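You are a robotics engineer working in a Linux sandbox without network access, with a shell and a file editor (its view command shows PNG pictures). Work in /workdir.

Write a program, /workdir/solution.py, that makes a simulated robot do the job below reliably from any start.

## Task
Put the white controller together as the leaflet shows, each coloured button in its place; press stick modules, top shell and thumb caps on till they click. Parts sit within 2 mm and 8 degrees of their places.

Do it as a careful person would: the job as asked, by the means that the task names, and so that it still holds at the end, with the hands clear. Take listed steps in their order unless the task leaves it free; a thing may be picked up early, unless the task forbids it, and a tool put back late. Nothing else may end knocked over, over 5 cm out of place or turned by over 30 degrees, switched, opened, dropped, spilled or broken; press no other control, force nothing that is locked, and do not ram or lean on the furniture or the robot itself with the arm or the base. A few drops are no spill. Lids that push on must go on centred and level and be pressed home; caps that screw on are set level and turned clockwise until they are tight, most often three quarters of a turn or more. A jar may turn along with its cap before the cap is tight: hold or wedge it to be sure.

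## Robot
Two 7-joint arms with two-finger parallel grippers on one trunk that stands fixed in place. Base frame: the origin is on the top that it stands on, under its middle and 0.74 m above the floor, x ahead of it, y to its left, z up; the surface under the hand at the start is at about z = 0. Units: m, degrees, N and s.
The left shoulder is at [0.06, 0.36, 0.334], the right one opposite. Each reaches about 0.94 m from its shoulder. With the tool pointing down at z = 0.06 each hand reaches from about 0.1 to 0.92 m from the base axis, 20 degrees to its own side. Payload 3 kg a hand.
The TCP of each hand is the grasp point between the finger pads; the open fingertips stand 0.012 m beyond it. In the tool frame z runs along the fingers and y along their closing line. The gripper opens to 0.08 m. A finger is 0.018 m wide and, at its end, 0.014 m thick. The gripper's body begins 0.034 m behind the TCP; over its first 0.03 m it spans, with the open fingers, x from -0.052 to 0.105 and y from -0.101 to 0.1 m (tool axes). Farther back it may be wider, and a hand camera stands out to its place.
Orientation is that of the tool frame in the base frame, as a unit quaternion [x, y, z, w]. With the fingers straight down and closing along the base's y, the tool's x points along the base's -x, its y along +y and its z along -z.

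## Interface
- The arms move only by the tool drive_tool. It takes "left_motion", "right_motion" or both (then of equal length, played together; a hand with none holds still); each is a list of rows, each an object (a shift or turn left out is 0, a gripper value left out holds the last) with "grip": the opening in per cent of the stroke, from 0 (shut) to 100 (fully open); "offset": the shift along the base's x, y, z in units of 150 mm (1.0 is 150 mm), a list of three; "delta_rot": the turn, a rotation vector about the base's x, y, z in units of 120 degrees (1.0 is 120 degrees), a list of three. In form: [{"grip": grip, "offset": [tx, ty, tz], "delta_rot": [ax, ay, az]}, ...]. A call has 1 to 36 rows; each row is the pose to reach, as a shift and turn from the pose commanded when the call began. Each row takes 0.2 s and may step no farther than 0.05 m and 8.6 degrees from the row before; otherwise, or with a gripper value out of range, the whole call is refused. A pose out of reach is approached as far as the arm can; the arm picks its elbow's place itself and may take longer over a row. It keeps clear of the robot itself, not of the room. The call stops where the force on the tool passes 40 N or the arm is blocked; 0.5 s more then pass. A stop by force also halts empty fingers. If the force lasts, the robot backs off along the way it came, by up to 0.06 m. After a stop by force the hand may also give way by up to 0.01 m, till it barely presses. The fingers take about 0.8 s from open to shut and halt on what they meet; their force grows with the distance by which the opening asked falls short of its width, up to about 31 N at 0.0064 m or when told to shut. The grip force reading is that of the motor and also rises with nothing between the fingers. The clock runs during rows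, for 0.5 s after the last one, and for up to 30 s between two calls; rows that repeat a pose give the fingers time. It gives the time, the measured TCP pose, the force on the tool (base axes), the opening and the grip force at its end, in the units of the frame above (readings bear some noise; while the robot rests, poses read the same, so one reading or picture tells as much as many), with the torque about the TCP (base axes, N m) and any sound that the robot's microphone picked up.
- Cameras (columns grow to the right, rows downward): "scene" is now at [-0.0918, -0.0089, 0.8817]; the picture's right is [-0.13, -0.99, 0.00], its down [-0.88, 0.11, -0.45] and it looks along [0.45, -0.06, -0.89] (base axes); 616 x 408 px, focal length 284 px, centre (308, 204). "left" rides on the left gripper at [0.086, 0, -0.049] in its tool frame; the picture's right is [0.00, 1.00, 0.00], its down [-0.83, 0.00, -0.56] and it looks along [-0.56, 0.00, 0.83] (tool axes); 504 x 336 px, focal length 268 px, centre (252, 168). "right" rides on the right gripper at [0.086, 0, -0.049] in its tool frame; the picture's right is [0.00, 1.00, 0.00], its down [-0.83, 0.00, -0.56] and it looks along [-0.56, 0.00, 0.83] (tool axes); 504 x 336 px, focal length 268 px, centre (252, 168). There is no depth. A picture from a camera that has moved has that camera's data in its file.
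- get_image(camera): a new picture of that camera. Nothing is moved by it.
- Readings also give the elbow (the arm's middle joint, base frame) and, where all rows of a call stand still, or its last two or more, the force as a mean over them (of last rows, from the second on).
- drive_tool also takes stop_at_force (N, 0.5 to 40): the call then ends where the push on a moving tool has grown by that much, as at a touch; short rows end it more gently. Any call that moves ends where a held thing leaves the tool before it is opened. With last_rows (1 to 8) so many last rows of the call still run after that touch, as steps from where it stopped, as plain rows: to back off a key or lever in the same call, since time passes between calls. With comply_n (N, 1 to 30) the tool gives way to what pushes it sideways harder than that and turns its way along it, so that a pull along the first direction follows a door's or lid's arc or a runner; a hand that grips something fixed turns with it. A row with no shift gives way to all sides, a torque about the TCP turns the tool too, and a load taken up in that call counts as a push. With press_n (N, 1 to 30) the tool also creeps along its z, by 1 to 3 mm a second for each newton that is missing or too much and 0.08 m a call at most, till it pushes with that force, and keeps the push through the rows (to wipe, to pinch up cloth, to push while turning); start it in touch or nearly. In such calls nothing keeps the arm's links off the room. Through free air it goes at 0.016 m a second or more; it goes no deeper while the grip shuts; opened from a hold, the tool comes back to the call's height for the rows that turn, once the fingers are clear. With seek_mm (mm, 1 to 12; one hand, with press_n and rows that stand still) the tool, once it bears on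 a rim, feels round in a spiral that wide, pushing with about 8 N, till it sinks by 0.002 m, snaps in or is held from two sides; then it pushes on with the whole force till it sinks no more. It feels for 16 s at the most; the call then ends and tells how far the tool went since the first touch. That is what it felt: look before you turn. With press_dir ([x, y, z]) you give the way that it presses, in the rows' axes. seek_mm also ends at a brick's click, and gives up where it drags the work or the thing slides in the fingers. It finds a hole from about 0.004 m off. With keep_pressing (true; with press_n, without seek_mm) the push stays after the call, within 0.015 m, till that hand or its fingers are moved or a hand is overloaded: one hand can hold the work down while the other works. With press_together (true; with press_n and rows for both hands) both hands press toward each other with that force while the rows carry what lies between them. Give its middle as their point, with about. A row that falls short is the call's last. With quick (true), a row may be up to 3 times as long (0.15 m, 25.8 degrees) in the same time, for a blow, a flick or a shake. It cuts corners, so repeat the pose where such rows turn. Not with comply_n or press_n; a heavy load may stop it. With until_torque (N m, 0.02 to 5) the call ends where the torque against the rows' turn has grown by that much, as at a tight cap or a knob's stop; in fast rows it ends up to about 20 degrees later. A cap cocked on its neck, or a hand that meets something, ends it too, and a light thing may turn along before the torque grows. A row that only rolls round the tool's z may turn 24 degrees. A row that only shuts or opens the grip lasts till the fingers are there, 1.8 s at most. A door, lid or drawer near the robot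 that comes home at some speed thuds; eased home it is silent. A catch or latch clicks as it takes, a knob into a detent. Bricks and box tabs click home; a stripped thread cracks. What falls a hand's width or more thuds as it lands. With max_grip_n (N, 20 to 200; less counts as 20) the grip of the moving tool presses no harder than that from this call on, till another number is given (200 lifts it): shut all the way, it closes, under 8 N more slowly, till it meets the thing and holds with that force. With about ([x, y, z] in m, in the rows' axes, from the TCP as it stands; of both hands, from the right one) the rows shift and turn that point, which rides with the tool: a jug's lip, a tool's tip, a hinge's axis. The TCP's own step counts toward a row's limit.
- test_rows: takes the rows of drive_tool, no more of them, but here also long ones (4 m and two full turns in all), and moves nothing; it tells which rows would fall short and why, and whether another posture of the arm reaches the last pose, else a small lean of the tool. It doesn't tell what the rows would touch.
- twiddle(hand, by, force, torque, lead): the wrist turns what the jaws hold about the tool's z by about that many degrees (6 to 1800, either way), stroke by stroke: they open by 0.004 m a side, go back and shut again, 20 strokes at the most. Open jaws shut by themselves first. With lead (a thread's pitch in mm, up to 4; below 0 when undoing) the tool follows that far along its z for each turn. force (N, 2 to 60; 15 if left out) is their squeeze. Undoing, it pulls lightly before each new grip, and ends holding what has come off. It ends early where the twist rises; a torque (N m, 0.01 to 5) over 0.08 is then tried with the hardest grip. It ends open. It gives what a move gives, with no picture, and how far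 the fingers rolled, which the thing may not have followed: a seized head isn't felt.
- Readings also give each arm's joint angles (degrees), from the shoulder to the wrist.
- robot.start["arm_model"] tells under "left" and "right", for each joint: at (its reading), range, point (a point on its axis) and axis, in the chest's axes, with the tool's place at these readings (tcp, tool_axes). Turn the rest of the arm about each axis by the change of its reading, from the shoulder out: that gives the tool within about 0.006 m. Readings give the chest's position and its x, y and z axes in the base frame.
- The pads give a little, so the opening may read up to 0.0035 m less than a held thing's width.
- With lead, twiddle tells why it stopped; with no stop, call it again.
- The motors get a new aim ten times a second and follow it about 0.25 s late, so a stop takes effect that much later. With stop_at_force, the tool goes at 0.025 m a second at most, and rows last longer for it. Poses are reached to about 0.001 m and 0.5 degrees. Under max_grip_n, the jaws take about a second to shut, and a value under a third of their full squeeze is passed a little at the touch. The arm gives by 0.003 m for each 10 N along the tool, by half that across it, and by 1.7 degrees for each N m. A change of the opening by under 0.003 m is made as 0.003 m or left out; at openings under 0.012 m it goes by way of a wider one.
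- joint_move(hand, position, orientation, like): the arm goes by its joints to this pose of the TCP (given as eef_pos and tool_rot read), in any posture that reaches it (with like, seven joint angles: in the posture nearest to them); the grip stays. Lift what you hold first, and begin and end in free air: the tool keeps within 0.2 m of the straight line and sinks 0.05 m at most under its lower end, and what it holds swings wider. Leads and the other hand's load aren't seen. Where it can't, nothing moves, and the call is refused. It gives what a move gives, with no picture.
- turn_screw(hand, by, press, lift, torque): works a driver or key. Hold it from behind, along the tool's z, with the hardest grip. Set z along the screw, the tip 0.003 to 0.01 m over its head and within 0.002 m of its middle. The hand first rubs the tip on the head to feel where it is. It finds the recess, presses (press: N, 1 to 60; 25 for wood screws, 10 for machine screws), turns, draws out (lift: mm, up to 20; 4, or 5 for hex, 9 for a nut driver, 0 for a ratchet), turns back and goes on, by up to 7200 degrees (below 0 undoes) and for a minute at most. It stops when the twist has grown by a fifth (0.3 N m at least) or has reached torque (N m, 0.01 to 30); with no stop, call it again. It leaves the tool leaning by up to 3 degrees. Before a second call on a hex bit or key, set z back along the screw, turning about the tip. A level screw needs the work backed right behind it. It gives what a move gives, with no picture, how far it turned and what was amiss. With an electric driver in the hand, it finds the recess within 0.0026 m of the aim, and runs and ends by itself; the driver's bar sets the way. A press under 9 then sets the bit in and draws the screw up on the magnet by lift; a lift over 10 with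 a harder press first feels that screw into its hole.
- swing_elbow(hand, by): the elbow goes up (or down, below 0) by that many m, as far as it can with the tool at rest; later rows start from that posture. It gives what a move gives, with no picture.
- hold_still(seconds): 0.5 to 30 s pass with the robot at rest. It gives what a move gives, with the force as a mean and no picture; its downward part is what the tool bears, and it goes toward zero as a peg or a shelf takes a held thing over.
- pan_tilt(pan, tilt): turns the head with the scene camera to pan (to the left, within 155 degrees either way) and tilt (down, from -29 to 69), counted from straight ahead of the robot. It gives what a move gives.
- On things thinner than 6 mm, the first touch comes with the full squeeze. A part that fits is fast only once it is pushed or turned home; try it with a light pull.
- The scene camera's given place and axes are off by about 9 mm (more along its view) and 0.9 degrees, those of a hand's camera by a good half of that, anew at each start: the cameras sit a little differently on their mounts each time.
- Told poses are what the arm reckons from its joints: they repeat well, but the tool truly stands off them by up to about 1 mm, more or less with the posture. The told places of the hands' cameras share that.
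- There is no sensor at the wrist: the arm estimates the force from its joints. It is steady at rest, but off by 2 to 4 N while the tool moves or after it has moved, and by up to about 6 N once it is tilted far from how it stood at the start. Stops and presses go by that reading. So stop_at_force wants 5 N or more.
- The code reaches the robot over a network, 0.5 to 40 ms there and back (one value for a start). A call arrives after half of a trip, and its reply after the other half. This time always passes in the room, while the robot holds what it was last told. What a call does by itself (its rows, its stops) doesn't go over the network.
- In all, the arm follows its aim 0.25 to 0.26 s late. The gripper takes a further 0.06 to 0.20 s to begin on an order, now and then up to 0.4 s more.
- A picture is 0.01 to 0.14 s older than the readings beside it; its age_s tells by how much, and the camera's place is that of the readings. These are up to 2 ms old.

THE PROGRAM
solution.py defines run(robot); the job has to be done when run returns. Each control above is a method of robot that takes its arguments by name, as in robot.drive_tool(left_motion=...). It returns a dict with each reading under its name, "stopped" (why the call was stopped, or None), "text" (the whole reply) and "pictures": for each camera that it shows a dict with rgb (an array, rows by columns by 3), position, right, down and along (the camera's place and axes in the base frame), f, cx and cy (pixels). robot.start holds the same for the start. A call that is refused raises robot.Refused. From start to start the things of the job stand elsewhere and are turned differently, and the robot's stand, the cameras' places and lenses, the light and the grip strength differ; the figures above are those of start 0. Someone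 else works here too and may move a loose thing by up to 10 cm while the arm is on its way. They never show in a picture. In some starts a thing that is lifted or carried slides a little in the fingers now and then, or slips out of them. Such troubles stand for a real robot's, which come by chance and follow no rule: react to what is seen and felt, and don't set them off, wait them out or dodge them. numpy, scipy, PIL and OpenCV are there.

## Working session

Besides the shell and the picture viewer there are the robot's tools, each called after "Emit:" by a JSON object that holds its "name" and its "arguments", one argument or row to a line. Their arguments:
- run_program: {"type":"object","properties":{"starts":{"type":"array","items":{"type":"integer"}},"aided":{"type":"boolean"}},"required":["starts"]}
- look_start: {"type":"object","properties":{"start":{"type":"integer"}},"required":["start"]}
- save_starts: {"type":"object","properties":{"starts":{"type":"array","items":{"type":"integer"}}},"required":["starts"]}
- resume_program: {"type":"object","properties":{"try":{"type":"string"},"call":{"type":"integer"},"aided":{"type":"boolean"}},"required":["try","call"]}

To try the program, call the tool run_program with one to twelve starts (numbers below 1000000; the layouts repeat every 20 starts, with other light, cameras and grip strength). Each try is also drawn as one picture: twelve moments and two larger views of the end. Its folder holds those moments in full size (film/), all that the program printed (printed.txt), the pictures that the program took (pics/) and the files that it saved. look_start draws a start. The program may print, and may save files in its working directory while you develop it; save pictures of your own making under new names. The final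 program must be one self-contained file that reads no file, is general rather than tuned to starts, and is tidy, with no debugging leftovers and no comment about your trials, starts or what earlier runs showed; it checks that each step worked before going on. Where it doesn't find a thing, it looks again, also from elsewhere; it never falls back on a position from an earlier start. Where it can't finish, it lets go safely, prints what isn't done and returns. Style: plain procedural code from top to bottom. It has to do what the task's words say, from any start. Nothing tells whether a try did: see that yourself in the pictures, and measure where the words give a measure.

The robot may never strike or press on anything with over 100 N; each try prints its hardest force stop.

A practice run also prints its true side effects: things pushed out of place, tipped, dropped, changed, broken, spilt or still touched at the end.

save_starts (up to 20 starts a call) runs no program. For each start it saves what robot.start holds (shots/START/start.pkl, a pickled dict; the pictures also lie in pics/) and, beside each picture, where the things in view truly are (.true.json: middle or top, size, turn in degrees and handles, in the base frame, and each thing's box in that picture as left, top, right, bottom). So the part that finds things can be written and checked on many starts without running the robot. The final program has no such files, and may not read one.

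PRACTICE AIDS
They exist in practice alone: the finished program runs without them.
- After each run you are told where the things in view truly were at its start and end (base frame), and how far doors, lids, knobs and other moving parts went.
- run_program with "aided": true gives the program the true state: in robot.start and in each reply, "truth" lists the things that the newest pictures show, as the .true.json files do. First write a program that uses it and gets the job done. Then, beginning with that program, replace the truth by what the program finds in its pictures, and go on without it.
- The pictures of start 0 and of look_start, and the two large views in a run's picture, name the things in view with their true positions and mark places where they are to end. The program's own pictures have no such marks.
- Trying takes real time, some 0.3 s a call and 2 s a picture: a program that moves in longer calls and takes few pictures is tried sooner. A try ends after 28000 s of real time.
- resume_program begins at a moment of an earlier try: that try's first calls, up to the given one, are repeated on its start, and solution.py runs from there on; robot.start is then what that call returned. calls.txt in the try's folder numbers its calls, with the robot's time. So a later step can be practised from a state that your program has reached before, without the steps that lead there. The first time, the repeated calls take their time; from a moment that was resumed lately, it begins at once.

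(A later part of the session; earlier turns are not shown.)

View /workdir/tmp/v.png

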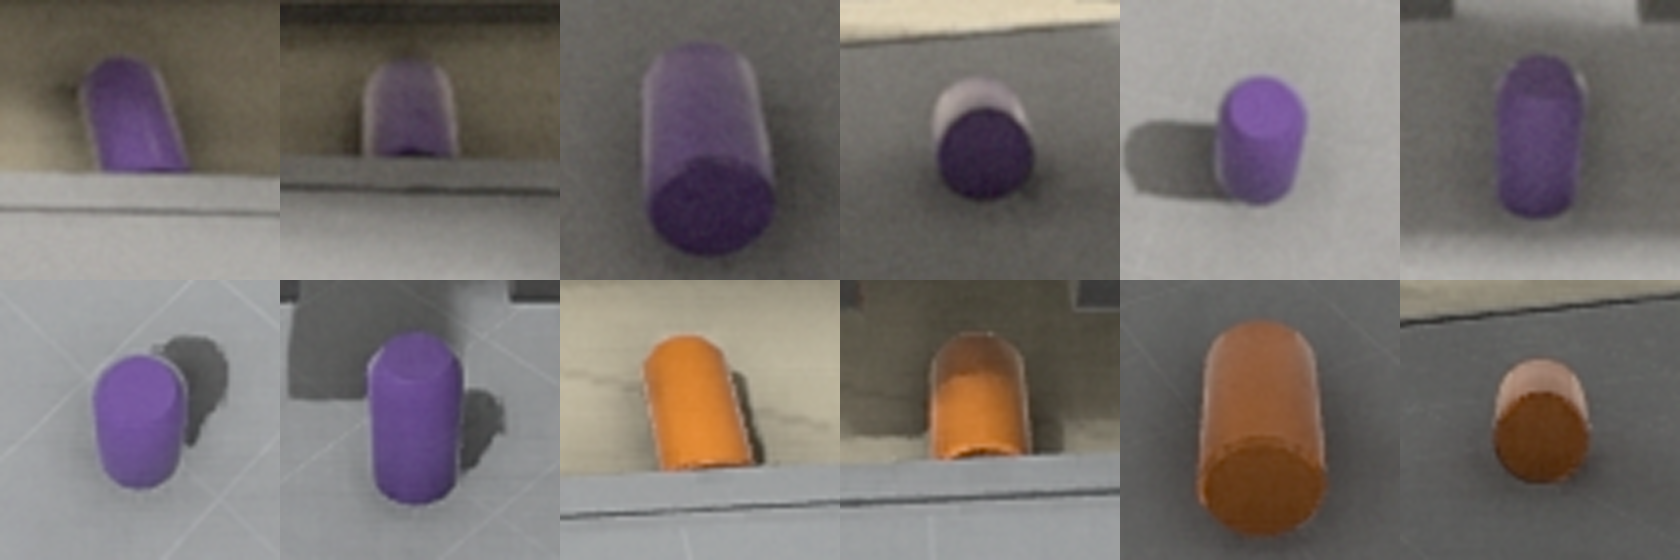

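```bash
cd /workdir; ls; wc -l src/*; cat mk.sh
```

```text
ba.py
cal.pkl
cal0.npy
dev.py
ed.py
elb.py
exp
gaps.py
lg.sh
lib0.py
lib1.py
m1.py
m2.py
m3.py
mk.sh
mount008.npy
mount009.npy
pics
q.py
rec.py
resume.py
runs
shots
solution.py
src
start0
sweep.py
t0.py
t1.py
t10.py
t11.py
t12.py
t13.py
t14.py
t15.py
t16.py
t2.py
t3.py
t4.py
t5.py
t6.py
t7.py
t8.py
t9.py
tmp
tools.py
v.py
   32 src/0_head.py
  133 src/a_geom.py
   27 src/b_models.py
   34 src/b_parts.py
  168 src/c_fit.py
  160 src/d_arm.py
  194 src/e_see.py
  232 src/f_plan.py
  424 src/g_act.py
  102 src/h_job.py
 1506 total
#!/bin/bash
# usage: mk.sh [final | experiment.py] -> solution.py
cd /workdir
if [ "$1" = final ]; then (for f in src/[0a-y]_*.py; do cat $f; echo; echo; done) | grep -v '#dev$' | python -c "import sys;print(sys.stdin.read().rstrip())" > solution.py
else (for f in src/[0a-y]_*.py; do cat $f; echo; echo; done; cat rec.py $1) > solution.py; fi
python -c "import ast;ast.parse(open('solution.py').read())"
```

```bash
cd /workdir; cat src/0_head.py src/a_geom.py src/b_models.py src/b_parts.py
```

```text
from itertools import permutations, product

import cv2
import numpy as np
from numpy.linalg import inv, norm
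from scipy import ndimage
from scipy.optimize import least_squares
from scipy.spatial import cKDTree
from scipy.spatial.transform import Rotation


class Record:
    def __init__(self, **fields):
        self.__dict__.update(fields)


class Stuck(Exception):
    """The job cannot go on."""


VOXEL = 0.4
UPPER_ARM, FOREARM = 326.6, 392.8
SIDE = {'left': 1, 'right': -1}
DOWN = np.diag([-1.0, 1.0, -1.0, 1.0])
CAMERA = np.array([[0, -0.8271, -0.5621, 86], [1, 0, 0, 0], [0, -0.5621, 0.8271, -49], [0, 0, 0, 1]])
TRAY_SIZE, TRAY_MIDDLE = np.array([540.0, 260.0, 8.05]), np.array([0.0, 7.0, 0.0])
LEAFLET_SIZE = (420.0, 302.0)
LEANS = (-32, 51)
BODY_RADIUS = 107.0
HIGH = 180.0
state = Record(mount=dict.fromkeys(SIDE, CAMERA), white=dict.fromkeys(SIDE, np.zeros(3)), leaflet=None, things=[],
               seats=[], failed=[], refuted=[], hand='right', load=None, inspected=None, clicks=0)
# ---------------------------------------------------------------- geometry

def frame(position=(0, 0, 0), rotvec=(0, 0, 0)):
    """A 4 x 4 pose from a shift (mm) and a rotation vector (degrees)."""
    pose = np.eye(4)
    pose[:3, :3] = cv2.Rodrigues(np.radians(np.asarray(rotvec, float)))[0]
    pose[:3, 3] = position
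    return pose


def flat(x, y, z=0.0, yaw=0.0):
    return frame((x, y, z), (0, 0, yaw))


def apply(pose, points):
    return np.asarray(points, float) @ pose[:3, :3].T + pose[:3, 3]


def rotvec_of(pose):
    return Rotation.from_matrix(pose[:3, :3]).as_rotvec(degrees=True)


def yaw_of(pose):
    return np.degrees(np.arctan2(pose[1, 0] - pose[0, 1], pose[0, 0] + pose[1, 1]))


def tilt_of(pose):
    return np.degrees(np.arccos(np.clip(pose[2, 2], -1, 1)))


def heading(vector):
    return np.degrees(np.arctan2(vector[1], vector[0]))


def wrap(angle, period=360.0):
    return (angle + period / 2) % period - period / 2


def unit(vectors):
    return vectors / np.maximum(norm(vectors, axis=-1, keepdims=True), 1e-9)


def nudged(pose, change, pivot=(0, 0, 0)):
    """The pose shifted by change[:3] and turned by change[3:6] about one of its own points, in the outer axes."""
    centre = apply(pose, pivot)
    return frame(centre + change[:3], change[3:6]) @ frame(-centre) @ pose


# ---------------------------------------------------------------- shapes of the parts

def rounded(corners):
    """The outline through corners (x, y, radius), listed anticlockwise."""
    corners = np.array(corners, float)
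    points = []
    for before, (x, y, radius), after in zip(np.roll(corners, 1, 0), corners, np.roll(corners, -1, 0)):
        into, out = unit(np.array([x, y]) - before[:2]), unit(after[:2] - [x, y])
        bend = wrap(heading(out) - heading(into))
        inward = np.sign(bend) * np.array([-into[1], into[0]])
        centre = [x, y] - into * radius * np.tan(np.radians(abs(bend)) / 2) + inward * radius
        for share in np.linspace(0, 1, int(abs(bend) / 10) + 2 if radius else 1):
            angle = np.radians(heading(-inward) + share * bend)
            points.append(centre + radius * np.array([np.cos(angle), np.sin(angle)]))
    points = np.array(points)
    return points[norm(points - np.roll(points, 1, 0), axis=1) > 0.02]


def circle(radius, x=0.0, y=0.0):
    angles = np.linspace(0, 2 * np.pi, 40, endpoint=False)
    return np.c_[x + radius * np.cos(angles), y + radius * np.sin(angles)]


def box(width, depth, x=0.0, y=0.0, yaw=0.0, radius=0.0):
    points = rounded([(i * width / 2, j * depth / 2, radius) for i, j in ((1, -1), (1, 1), (-1, 1), (-1, -1))])
    return points @ flat(0, 0, 0, yaw)[:2, :2].T + [x, y]


def cross(reach, half, x=0.0):
    arm = np.array([[reach, -half], [reach, half], [half, half]])
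    return np.vstack([arm @ flat(0, 0, 0, yaw)[:2, :2].T for yaw in (0, 90, 180, 270)]) + [x, 4 if x else 0]


def inset(outline, by):
    along = unit(unit(np.roll(outline, -1, 0) - outline) + unit(outline - np.roll(outline, 1, 0)))
    return outline + by * np.c_[-along[:, 1], along[:, 0]]


def ribs(x, y, span, length, low, high, yaw=0.0):
    """The four ribs of a square socket, their middles span apart."""
    return [(box(1.5, length, *apply(flat(x, y, 0, yaw + side), (span / 2, 0, 0))[:2], yaw + side), low, high)
            for side in (0, 90, 180, 270)]


def edge_samples(solid, spacing):
    """Rows of point, tangent, the normals of the two faces that meet there, and whether they meet sharply."""
    outline, low, high, rise, bevel = (*solid, 0.0, 0.0)[:5]
    sides = unit(np.roll(outline, -1, 0) - outline) @ [[0, -1, 0], [1, 0, 0]]
    up = np.tile([0.0, 0.0, 1.0], (len(outline), 1))
    slopes = unit(sides * rise + up * bevel)
    rims = [(outline, low, sides, -up), (inset(outline, bevel), high, slopes if rise else sides, up)]
    rows = []
    for rim, z, first, second in rims + ([(outline, high - rise, sides, slopes)] if rise else []):
        loop = np.c_[np.vstack([rim, rim[:1]]), np.full(len(rim) + 1, z)]
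        lengths = np.r_[0, np.cumsum(norm(np.diff(loop, axis=0), axis=1))]
        for s in np.arange(spacing / 2, lengths[-1], spacing):
            k = np.searchsorted(lengths, s) - 1
            tangent = unit(loop[k + 1] - loop[k])
            rows.append(np.r_[loop[k] + tangent * (s - lengths[k]), tangent, first[k], second[k], first[k] @ second[k] < 0.8])
    for corner, side, before in zip(outline, sides, np.roll(sides, 1, 0)):
        for z in np.arange(low + 0.9, high - rise - 0.5, spacing) if high - low > 2.5 else ():
            rows.append(np.r_[corner, z, 0, 0, 1, side, before, side @ before < 0.8])
    return np.array(rows)


def build(solids, spacing=1.0):
    """Edge samples and a voxel grid of a part made of prisms: (outline, low, high), and for a bevelled top also
    the bevel's height and width. Clockwise outlines are holes."""
    rows = np.vstack([edge_samples(solid, spacing) for solid in solids])
    least, most = rows[:, :3].min(0), rows[:, :3].max(0)
    grid = np.zeros(((most - least + 2) / VOXEL).astype(int)[::-1], np.uint8)
    for solid in solids:
        outline, low, high, rise, bevel = (*solid, 0.0, 0.0)[:5]
        filled = cv2.contourArea(outline.astype(np.float32), True) > 0
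        for z, layer in zip(least[2] - 1 + VOXEL * np.arange(len(grid)), grid):
            if low - VOXEL / 2 <= z <= high + VOXEL / 2:
                cut = inset(outline, np.interp(z, [high - rise, high], [0, bevel])) if rise else outline
                cv2.fillPoly(layer, [np.round((cut - least[:2] + 1) / VOXEL * 16).astype(np.int32)], int(filled), shift=4)
    grid = ndimage.binary_erosion(grid)
    inside = np.argwhere(grid)
    inside = np.random.default_rng(0).choice(inside, 80)[:, ::-1] * VOXEL + least - 1
    sparse = rows[np.unique(np.round(rows[:, :3] / 2), axis=0, return_index=True)[1], :3]
    return Record(points=rows[:, :3], tangents=rows[:, 3:6], first=rows[:, 6:9], second=rows[:, 9:12],
                           sharp=rows[:, 12] > 0, grid=grid, corner=least - 1, inside=inside, sparse=sparse,
                           middle=(least + most) / 2, size=most - least, radius=norm((most - least)[:2]) / 2)
def make_shapes():
    half = [(35.6, -29, 8), (45.0, -77.3, 18.95), (82.3, -70.0, 18.95), (70, -6.5, 20), (70, 29, 17)]
    outline = rounded(half + [(-x, y, radius) for x, y, radius in half[::-1]])
    lower = [(outline, 0, 12.6), (inset(outline, 2.4)[::-1], 2.9, 12.6)]
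    for x in (-58.5, 58.5):
        lower += [(circle(12.6, x, -48), 2.9, 8.5), (circle(10.5, x, -48)[::-1], 2.9, 8.5, 0.8, 0.7)]
    lower += [(circle(3.5, x, y), 2.9, 13.7) for x, y in ((-54, 9), (54, 9), (-31.8, -18), (31.8, -18))]
    lower += [(circle(3.9, x, 20), 2.9, 13.7) for x in (-30, 24)] + [(circle(1.5, x, 20), 13.7, 19.5) for x in (-30, 24)]
    lower += [(box(32, 1.4, 0, y), 2.9, 6.2) for y in (-19.3, 13.3)] + [(box(1.4, 21, x, -3), 2.9, 6.2) for x in (-24.6, 24.6)]
    lower += [(box(14, 2, 0, -25.3), 9.3, 16.6)] + [(box(12, 2, x, 25.2), 9.3, 16.6) for x in (-44, 44)] + [(box(2, 12, x, 3), 9.3, 16.6) for x in (-66.1, 66.1)]
    top = [(outline, 0, 18.3), (cross(12.8, 4.7, -42)[::-1], 15.7, 18.3)] + [(circle(7.9, x, -13)[::-1], 15.7, 18.3) for x in (-15, 15)]
    top += [(circle(5.5, x, y)[::-1], 15.7, 18.3) for x, y in ((29.5, 4), (54.5, 4), (42, 16.5), (42, -8.5))]
    board = [(box(126.3, 46.3, 0, 0.22, radius=10), 1.3, 3.6)] + [(circle(2.1, x, 20)[::-1], 1.3, 3.6) for x in (-30, 24)]
    board += ribs(-42, 4, 24.6, 15, 3.6, 6.1) + ribs(-15, -13, 18.3, 11, 3.6, 5.6) + ribs(15, -13, 18.3, 11, 3.6, 5.6) + ribs(42, 4, 35.4, 14, 3.6, 6.1, 45)
    board += [(box(11, 11, -3, 11), 3.6, 4.2), (box(9, 6, -3, 20), 3.6, 4.6), (box(60, 20), 0, 1.3)]
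    weight = circle(8.4)[np.r_[-11:12]] + 0.0
    weight[[0, -1], 0] = -2.0
    motor = [(circle(10), 0, 18, 0.7, 0.7), (circle(10.02), 10.5, 14.2), (weight, 19, 23.5)]
    module = [(box(16, 16), 0, 11.5), (box(9, 16.1), 3, 10), (box(16.1, 9), 3, 10), (box(12, 12), 11.5, 12), (circle(3.4), 12, 15.5), (circle(2.0), 15.5, 22)]
    pad = [(box(32.7, 32.7, yaw=45, radius=7.4), 0, 2)]
    for x, y in ((12.5, 0), (0, 12.5), (-12.5, 0), (0, -12.5)):
        pad += [(circle(7.2, x, y), 2, 6.3), (circle(5.0, x, y)[::-1], 2, 6.3, 0.8, 0.7)]
    return {'lower shell': build(lower, 2.0), 'top shell': build(top, 2.0), 'board': build(board, 1.5),
            'battery': build([(box(46, 30, radius=0.5), 0, 8)]), 'motor': build(motor), 'module': build(module, 0.7),
            'direction pad': build([(box(22.2, 22.2, radius=1.5), 0, 2.5), (cross(12, 4), 2.5, 18.5)]), 'button pad': build(pad),
            'button': build([(circle(4.5), 0, 17, 2.0, 1.0)], 0.7),
            'cap': build([(circle(6), 0, 10), (circle(9.5), 10, 14.4, 1.5, 1.4)], 0.7)}
def make_kinds():
    """The kinds of part. colours: see colours_of; period: the turn that leaves the part alike; tilts: those at which
    it can rest; grips: direction, width and place along the fingers' face, and spare ones that serve only for moving
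    it; patch: half width, foot and top of the face that the fingers press on; tips and offsets: where the fingertips
    may be when it is put in; entry: the height from which it engages."""
    def kind(name, colours, period, tilts=(0,), grips=(), patch=None, tips=(), offsets=(0,), entry=0.0, clicks=False,
             spare=()):
        return Record(name=name, shape=shapes['button' if name.endswith(' button') else name], period=period,
                      colours=np.reshape(colours, (-1, 3)), tilts=tilts, grips=grips, patch=patch, tips=tips,
                      offsets=offsets, entry=entry, clicks=clicks, spare=spare)

    def square(width, depth=None):
        return [(turn, depth if depth and turn % 180 else width, 0) for turn in range(0, 360, 90)]

    def all_round(width):
        return [(turn, width, 0) for turn in range(0, 360, 15)]

    shapes = make_shapes()
    hues = {'teal': (-0.65, -0.72, 0), 'yellow': (-0.45, 0.25, -1.24), 'purple': (-0.55, 0.31, 0.63), 'orange': (-0.6, 0.61, -0.7)}
    kinds = [
        kind('lower shell', (-0.9, 0, 0), 360),
        kind('top shell', (0.3, 0.04, -0.07), 360, (0,), square(58)[1::2], (6, 0, 18), (6,), (0, 14, -14), 8, True),
        kind('board', (-0.6, -0.6, -0.34), 360, (0,), square(46.3)[1::2], (6, 1.3, 3.6), (0.9,), (20, -20, 26, -26), 6.5),
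        kind('battery', (-0.3, -0.4, 0.42), 180, (0,), square(46, 30), (15, 0, 8), (4,), (0, 4, -4), 3.5),
        kind('motor', [(-0.25, 0.2, -0.45), (-0.2, 0.15, -0.25), (-0.1, 0.15, -0.1)], 360, (0, 90),
             all_round(20), (0, 0, 18), (11,), (0, 3, -3), 6),
        kind('module', [(-0.05, 0.01, -0.08), (-0.1, -0.12, -0.15)], 90, (0, 90), square(16), (8, 0, 11.5), (3.5, 6), (0, 3, -3), 3, True),
        kind('direction pad', (-0.8, 0.02, 0), 90, (0, 90, 180), square(24), (4, 2.5, 18.5), (6, 10), (0, 3, -3), 3),
        kind('button pad', (0.15, 0.02, -0.07), 90, (0, 180), square(39.4), (0, 0, 6.3), (1.8, 3), (0, 3, -3), 3,
             spare=[(turn, 32.1, place) for turn in range(45, 360, 90) for place in (-8.84, 8.84)]),
        kind('cap', (-1.25, 0.03, -0.02), 15, (0, 71, 180), all_round(19), (0, 9, 13), (6, 8.5), (0, 2, -2), 7, True)]
    kinds += [kind(hue + ' button', colour, 15, (0, 90, 180), all_round(9), (0, 0, 15), (7, 10),
                   (0, 3.5, -3.5), 5) for hue, colour in hues.items()]
    return {kind.name: kind for kind in kinds}
```

```bash
cd /workdir; cat src/c_fit.py src/d_arm.py
```

```text
# ---------------------------------------------------------------- fitting shapes to pictures

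def project(view, points):
    """Pixels of points given in the camera's frame."""
    return points[..., :2] / np.maximum(points[..., 2:], 1.0) * view.focal + view.centre


def camera_of(view):
    return view.told @ state.mount[view.camera]


def lookup(image, pixels, border=cv2.BORDER_REPLICATE):
    pixels = np.asarray(pixels, np.float32)
    if pixels.ndim == 2:
        return lookup(image, pixels[:, None], border)[:, 0]
    return cv2.remap(image, pixels, None, cv2.INTER_LINEAR, borderMode=border)


def hidden(shape, points, eye, reach=24.0):
    """Which of the points the shape hides from the eye; all in the shape's frame."""
    steps = np.r_[np.arange(0.8, 5, 0.6), np.arange(5, 24, 1.0), np.arange(24, reach, 1.8)]
    rays = points[:, None] + unit(eye - points)[:, None] * steps[:, None]
    cells = np.clip(np.round((rays - shape.corner) / VOXEL).astype(int), 0, np.array(shape.grid.shape[::-1]) - 1)
    return shape.grid[cells[..., 2], cells[..., 1], cells[..., 0]].any(1)


def visible_edges(shape, to_camera, view, others=(), count=2000):
    """Indices, pixels and picture normals of the edge samples in sight; the other things may hide some."""
    eye = inv(to_camera)[:3, 3]
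    rays = eye - shape.points
    first, second = (shape.first * rays).sum(1) > 0, (shape.second * rays).sum(1) > 0
    index = np.flatnonzero((first != second) | (shape.sharp & first))
    index = index[::len(index) // (2 * count) + 1]
    index = index[~hidden(shape, shape.points[index], eye)]
    for other in others:
        to_other = inv(view.told @ other.held if other is state.load else other.pose) @ camera_of(view)
        index = index[~hidden(other.kind.shape, apply(to_other @ to_camera, shape.points[index]), to_other[:3, 3], 130.0)]
    if not len(index):
        return index, np.zeros((0, 2)), np.zeros((0, 2))
    points = apply(to_camera, shape.points[index])
    pixels = project(view, points)
    along = project(view, points + 0.5 * shape.tangents[index] @ to_camera[:3, :3].T) - pixels
    keep = (lookup(view.free, pixels, cv2.BORDER_CONSTANT) > 0.99) & (points[:, 2] > 20)
    keep &= norm(along, axis=1) > 0.15 * view.focal / points[:, 2]
    return index[keep], pixels[keep], unit(along[keep])[:, ::-1] * [1, -1]


def find_edges(view, pixels, normals, reach):
    """For each pixel, how far along its normal the likeliest edge lies, and how clear it is (0 to 1)."""
    steps = np.arange(-reach - 1, reach + 1.01, 0.5)
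    spots = pixels[:, None] + normals[:, None] * steps[:, None]
    along = normals[:, None, ::-1] * [1, -1]
    profile = sum(lookup(view.tones, spots + shift * along) for shift in (-1, 0, 1)) / 3
    slope = norm(profile[:, 2:] - profile[:, :-2], axis=2)
    before, here, after = slope[:, :-2], slope[:, 1:-1], slope[:, 2:]
    steps = steps[2:-2]
    clear = here ** 2 / (here ** 2 + view.noise ** 2) * ((here >= before) & (here > after))
    best = np.argmax(clear * np.sqrt(here) * np.exp(-(steps / reach) ** 2 * 1.5), 1)
    pick = np.arange(len(pixels)), best
    fraction = (before[pick] - after[pick]) / np.minimum(before[pick] - 2 * here[pick] + after[pick], -1e-6) / 4
    return steps[best] + np.clip(fraction, -0.25, 0.25), clear[pick]


def robust_step(slopes, offsets, clears, scales, values, spread):
    """The change of the parameters that best takes up the offsets, paying less and less heed to those far off."""
    step = np.zeros(len(spread))
    for scale in scales:
        weights = clears / (1 + ((offsets - slopes @ step) / scale) ** 2) ** 2
        normal = slopes.T @ (slopes * weights[:, None]) + np.diag(spread ** -2)
        step = np.linalg.solve(normal, slopes.T @ (weights * offsets) - values / spread ** 2)
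    return step


def fit_edges(shape, views, placed, spread, reaches=(5, 3, 2, 2, 1.5), others=(), start=None):
    """The parameters that lay the shape's edges on those in the views, and the share of edges matched; for that, each
    view may shift a little. placed(parameters, view) is the shape's pose in that camera; spread is how far each
    parameter is likely to go."""
    spread = np.asarray(spread, float)
    values = np.zeros(len(spread)) if start is None else np.array(start, float)
    loose, sights = np.flatnonzero(spread > 0), []
    for reach in reaches:
        sights = []
        for view in views:
            index, pixels, normals = visible_edges(shape, placed(values, view), view, others)
            if len(index) >= 5:
                moved = [project(view, apply(placed(values + 0.01 * np.eye(len(spread))[k], view), shape.points[index]))
                         for k in loose]
                slopes = np.stack([((other - pixels) * normals).sum(1) / 0.01 for other in moved], 1)
                sights.append((slopes, *find_edges(view, pixels, normals, reach), normals))
        if not sights:
            return values, 0.0
        slopes, offsets, clears, _ = map(np.concatenate, zip(*sights))
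        step = robust_step(slopes, offsets, clears, reach * np.array([1, 0.6, 0.4, 0.3]), values[loose], spread[loose])
        values[loose] += step
    shares = []
    for slopes, offsets, clears, normals in sights:
        left = offsets - slopes @ step
        left -= normals @ robust_step(normals, left, clears, (1.5, 0.9, 0.6), np.zeros(2), np.full(2, 0.7))
        shares.append(clears ** 3 * np.exp(-(left / 0.9) ** 2))
    return values, float(np.concatenate(shares).mean())


def fit_pose(shape, views, pose, spread, reaches=(5, 3, 2, 2, 1.5), others=()):
    """The pose refined within the spread (three shifts, three turns, base axes), and the share of edges matched.
    The other things may hide parts of it."""
    def placed(values, view):
        return inv(camera_of(view)) @ nudged(pose, values, shape.middle)

    values, match = fit_edges(shape, views, placed, spread, reaches, others)
    return nudged(pose, values, shape.middle), match


def edge_field(view, blur):
    """The picture's edges as doubled-angle unit vectors, blurred by so many pixels."""
    if blur not in view.fields:
        gy, gx = np.gradient(view.tones, axis=(0, 1))
        power = (gx ** 2 + gy ** 2).sum(2)
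        around = cv2.GaussianBlur(power, (0, 0), 2.0)
        weight = view.free / (0.5 * power + 0.5 * around + view.noise ** 2)
        field = np.dstack([(gx ** 2 - gy ** 2).sum(2) * weight, (2 * gx * gy).sum(2) * weight])
        view.fields[blur] = cv2.GaussianBlur(field, (0, 0), blur)
    return view.fields[blur]


def scan(shape, views, poses, radius, step=1.0, count=120, others=()):
    """Slide each pose over the table within the radius; gives (score, pose) of each one's best place, best first."""
    line = np.arange(-int(radius / step), int(radius / step) + 1) * step
    shifts = np.array([(x, y) for x in line for y in line if np.hypot(x, y) <= radius], np.float32)
    found = []
    for pose in poses:
        scores = np.zeros(len(shifts))
        for view in views:
            to_camera = inv(camera_of(view))
            index, pixels, normals = visible_edges(shape, to_camera @ pose, view, others, count)
            if len(index) < 5:
                continue
            points = apply(to_camera @ pose, shape.points[index]).astype(np.float32)
            moved = project(view, points + (shifts @ to_camera[:3, :2].T.astype(np.float32))[:, None])
            blur = max(0.5, round(step * view.focal / points[:, 2].mean()) * 0.5)
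            doubled = np.c_[normals[:, 0] ** 2 - normals[:, 1] ** 2, 2 * normals[:, 0] * normals[:, 1]]
            seen = lookup(edge_field(view, blur), moved, cv2.BORDER_CONSTANT)
            scores += seen.reshape(len(shifts), -1) @ doubled.ravel().astype(np.float32) / len(index) / len(views)
        found.append((scores.max(), flat(*shifts[scores.argmax()]) @ pose))
    return sorted(found, key=lambda item: -item[0])


def fit_mount(hand, shape, views, pose):
    """Find how the hand's camera sits from views of one part; gives the part's pose and the share of edges matched."""
    def placed(values, view):
        return inv(view.told @ CAMERA @ frame(values[6:9], values[9:])) @ nudged(pose, values, shape.middle)

    def misses(values):
        offsets = [project(view, apply(placed(values, view), marks)) - seen for view, seen in zip(views, targets)]
        return np.r_[np.ravel(offsets), values / spread]

    marks, values = shape.points[::60], np.zeros(12)
    spread = np.array([8, 8, 6, 0.2, 0.2, 3, 4, 4, 6, 0.7, 0.7, 0.7])
    state.mount[hand] = CAMERA
    for radius, heights in ((18, (-9, -6, -3, 0, 3, 6, 9)), (4, (-2, 0, 2))):
        guess, targets = nudged(pose, values, shape.middle), []
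        for view in views:
            tries = [nudged(guess, [0, 0, z, 0, 0, yaw], shape.middle) for z in heights for yaw in (-1.5, 0, 1.5)]
            single = fit_pose(shape, [view], scan(shape, [view], tries, radius)[0][1], [2, 2, 2, 0.2, 0.2, 1], (3, 2, 1.5))[0]
            targets.append(project(view, apply(inv(camera_of(view)) @ single, marks)))
        start = least_squares(misses, values, loss='cauchy').x
        values, match = fit_edges(shape, views, placed, spread, (3, 2, 2, 1.5), start=start)
        state.mount[hand] = CAMERA @ frame(values[6:9], values[9:])
    return nudged(pose, values, shape.middle), match
# ---------------------------------------------------------------- moving the arms

def tool_at(position, yaw, lean=0.0):
    """A tool pose with the fingers down. At yaw 0 the camera is on the robot's side; lean raises the camera."""
    return frame(position, (0, 0, yaw)) @ frame(rotvec=(0, lean, 0)) @ DOWN


def tool_pose(hand):
    pose = frame(1000 * np.array(state.reading[hand + '_eef_pos']))
    pose[:3, :3] = Rotation.from_quat(state.reading[hand + '_tool_rot']).as_matrix()
    return pose


def shoulder(hand):
    return np.array([60.0, 360.0 * SIDE[hand], 334.0])


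def easy_yaw(hand, position):
    """The yaw at which the wrist is in the middle of its range."""
    return heading(position - shoulder(hand)) - 45 * SIDE[hand]


def joints_for(hand, tool):
    """The places of the wrist and the elbow and the seven joint angles at this pose, with the elbow straight up."""
    rolls = np.radians(np.arange(-209, 120, 3.0))[:, None]
    axis, side = tool[:3, 2], SIDE[hand]
    outward = -np.cos(rolls) * tool[:3, 0] - side * np.sin(rolls) * tool[:3, 1]
    wrist = tool[:3, 3] - 207 * axis - 88 * outward
    span = wrist - shoulder(hand)
    length, radial = norm(span, axis=1), unit(span * [1, 1, 0])
    at_wrist = np.arccos(np.clip((FOREARM ** 2 + length ** 2 - UPPER_ARM ** 2) / (2 * FOREARM * length), -1, 1))
    slope = (np.arccos(span[:, 2] / length) + at_wrist + np.radians(12.1))[:, None]
    forearm = np.sin(slope) * radial + np.cos(slope) * [0, 0, 1]
    hinge, across = np.cross(outward, axis), np.cross([0, 0, 1], radial)
    twist = np.degrees(np.arctan2((np.cross(across, hinge) * forearm).sum(1), (hinge * across).sum(1)))
    k = np.argmin(600 * abs((hinge * forearm).sum(1)) + abs(twist))
    at_elbow = np.arccos(np.clip((FOREARM ** 2 + UPPER_ARM ** 2 - length[k] ** 2) / (2 * FOREARM * UPPER_ARM), -1, 1))
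    bend = 206.8 - np.degrees(at_elbow)
    lift = np.degrees(slope[k, 0]) - bend
    fold = np.degrees(np.arctan2(forearm[k] @ outward[k], forearm[k] @ axis))
    elbow = shoulder(hand) + radial[k] * UPPER_ARM * np.sin(np.radians(lift + 14.6))
    angles = [-side * heading(span[k]), lift, 0, bend, -side * twist[k], fold, np.degrees(rolls[k, 0])]
    return wrist[k], elbow, np.array(angles)


def tool_numbers(hand, pose):
    """Position, lean (as a rotation vector, after the yaw) and yaw, the yaw counted the way the wrist can turn."""
    axis = np.cross([0, 0, -1.0], pose[:3, 2])
    lean = unit(axis) * np.degrees(np.arctan2(norm(axis), -pose[2, 2]))
    middle = easy_yaw(hand, pose[:3, 3])
    yaw = middle + wrap(yaw_of(frame(rotvec=-lean) @ pose @ DOWN) - middle)
    return np.r_[pose[:3, 3], apply(flat(0, 0, 0, -yaw), lean), yaw]


def way_between(hand, start, goal, step=45.0):
    first = tool_numbers(hand, start)
    change = tool_numbers(hand, goal) - first
    rows = int(np.ceil(max(norm(change[:3]) / step, norm(change[3:]) / 7.5, 0.1)))
    stations = first + np.outer(np.arange(1, rows + 1) / rows, change)
    return [flat(*numbers[:3], numbers[6]) @ frame(rotvec=numbers[3:6]) @ DOWN for numbers in stations]


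def rows_for(hand, poses, grip=None):
    aim = state.aim[hand]
    rows = [{'offset': list((pose[:3, 3] - aim[:3, 3]) / 150), 'delta_rot': list(rotvec_of(pose @ inv(aim)) / 120)}
            for pose in poses]
    return [dict(row, grip=float(np.clip(grip / 0.8, 0, 100))) for row in rows] if grip is not None else rows


def got_there(hand, goal, reading):
    """Take in the reading after a move. True if the tool is at the goal."""
    state.reading = reading
    state.clicks += 'snap' in (reading.get('heard') or '')
    say(hand, '', goal)  #dev
    miss = inv(goal) @ tool_pose(hand)
    there = not reading.get('stopped') and norm(miss[:3, 3]) < 5 and norm(rotvec_of(miss)) < 3
    state.aim[hand] = goal if there else tool_pose(hand)
    return there


def drive(hand, poses, grip=None, **options):
    """Play the poses, with the jaws going to grip (mm). True if the tool got to the last one."""
    for start in range(0, len(poses), 22):
        part = poses[start:start + 22]
        state.robot.what = 'drive %s' % (options or '')  #dev
        if not got_there(hand, part[-1], state.robot.drive_tool(**{hand + '_motion': rows_for(hand, part, grip)}, **options)):
            return False
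    return True


def swing(hand, goal):
    """Go to the goal by the joints, which also sets the elbow straight up. True if the tool got there."""
    try:
        state.robot.what = 'swing'  #dev
        reading = state.robot.joint_move(hand=hand, position=list(goal[:3, 3] / 1000), like=list(joints_for(hand, goal)[2]),
                                         orientation=list(Rotation.from_matrix(goal[:3, :3]).as_quat()))
    except state.robot.Refused:
        log('  swing refused')  #dev
        return False
    return got_there(hand, goal, reading)


def move(hand, *goals, grip=None, step=45.0, rest=0, **options):
    poses = [state.aim[hand]]
    for goal in goals:
        poses += way_between(hand, poses[-1], goal, step)
    return drive(hand, poses[1:] + poses[-1:] * rest, grip, **options)


def shift(hand, x=0.0, y=0.0, z=0.0, **options):
    return move(hand, frame((x, y, z)) @ state.aim[hand], **options)


def opening(hand):
    return 1000 * state.reading[hand + '_finger_gap']


def hand_blocks(gap):
    """The hand as blocks (least corner, most corner) in the tool's frame; the first six are the fingers."""
    half = gap / 2
    finger = [((-9, half, -7), (9, half + 14, 12)), ((-10, half + 4, -18), (10, half + 21, -7)),
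              ((-10.5, half + 4, -45), (10.5, half + 27, -18))]
    body = [((-22, -101, -110), (22, 101, -34)), ((-52, -18, -80), (-22, 18, -44)), ((-55, -55, -260), (55, 55, -110)),
            ((22, -16, -85), (78, 16, -36)), ((78, -22, -95), (105, 22, -55))]
    return np.array(finger + [((x0, -y1, z0), (x1, -y0, z1)) for (x0, y0, z0), (x1, y1, z1) in finger] + body)


def corners_of(blocks):
    return blocks[..., list(product((0, 1), repeat=3)), [0, 1, 2]].reshape(-1, 3)


def make_view(picture, camera):
    """A picture made ready for fitting. A hand camera's place is reckoned from the tool's reading."""
    told = frame(1000 * np.array(picture['position']))
    told[:3, :3] = Rotation.from_matrix(np.array([picture['right'], picture['down'], picture['along']]).T).as_matrix()
    tones = cv2.GaussianBlur(np.sqrt(picture['rgb'].astype(np.float32) + 4), (0, 0), 0.7)
    grain = np.median(norm(tones[1:-1, 2:] - tones[1:-1, :-2], axis=2)) / 2
    view = Record(camera=camera, told=told, focal=picture['f'], rgb=picture['rgb'], tones=tones, fields={},
                           centre=np.array([picture['cx'], picture['cy']]) - 0.5, noise=2.5 * grain + 0.03)
    covered = np.pad(np.zeros(np.subtract(tones.shape[:2], 2), np.uint8), 1, constant_values=1)
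    if camera in SIDE:
        view.told = told @ inv(CAMERA)
        view.told[:3, 3] = tool_pose(camera)[:3, 3]
        for block in hand_blocks(opening(camera))[:6]:
            pixels = project(view, apply(inv(state.mount[camera]), corners_of(block)))
            cv2.fillConvexPoly(covered, cv2.convexHull(pixels.round().astype(np.int32)), 1)
    view.free = 1.0 - cv2.dilate(covered, np.ones((5, 5), np.uint8)).astype(np.float32)
    return view


def photo(camera):
    return make_view(state.robot.get_image(camera=camera)['pictures'][camera], camera)


def viewing_pose(target, yaw, lean, distance, lowest=50.0):
    """The tool pose whose camera has the target in the middle of its picture."""
    pose = tool_at((0, 0, 0), yaw, lean)
    sight, lens = (pose @ CAMERA)[:3, 2:].T
    position = np.asarray(target, float) - lens - sight * distance
    return frame(position + sight * max(lowest - position[2], 0) / sight[2]) @ pose
```

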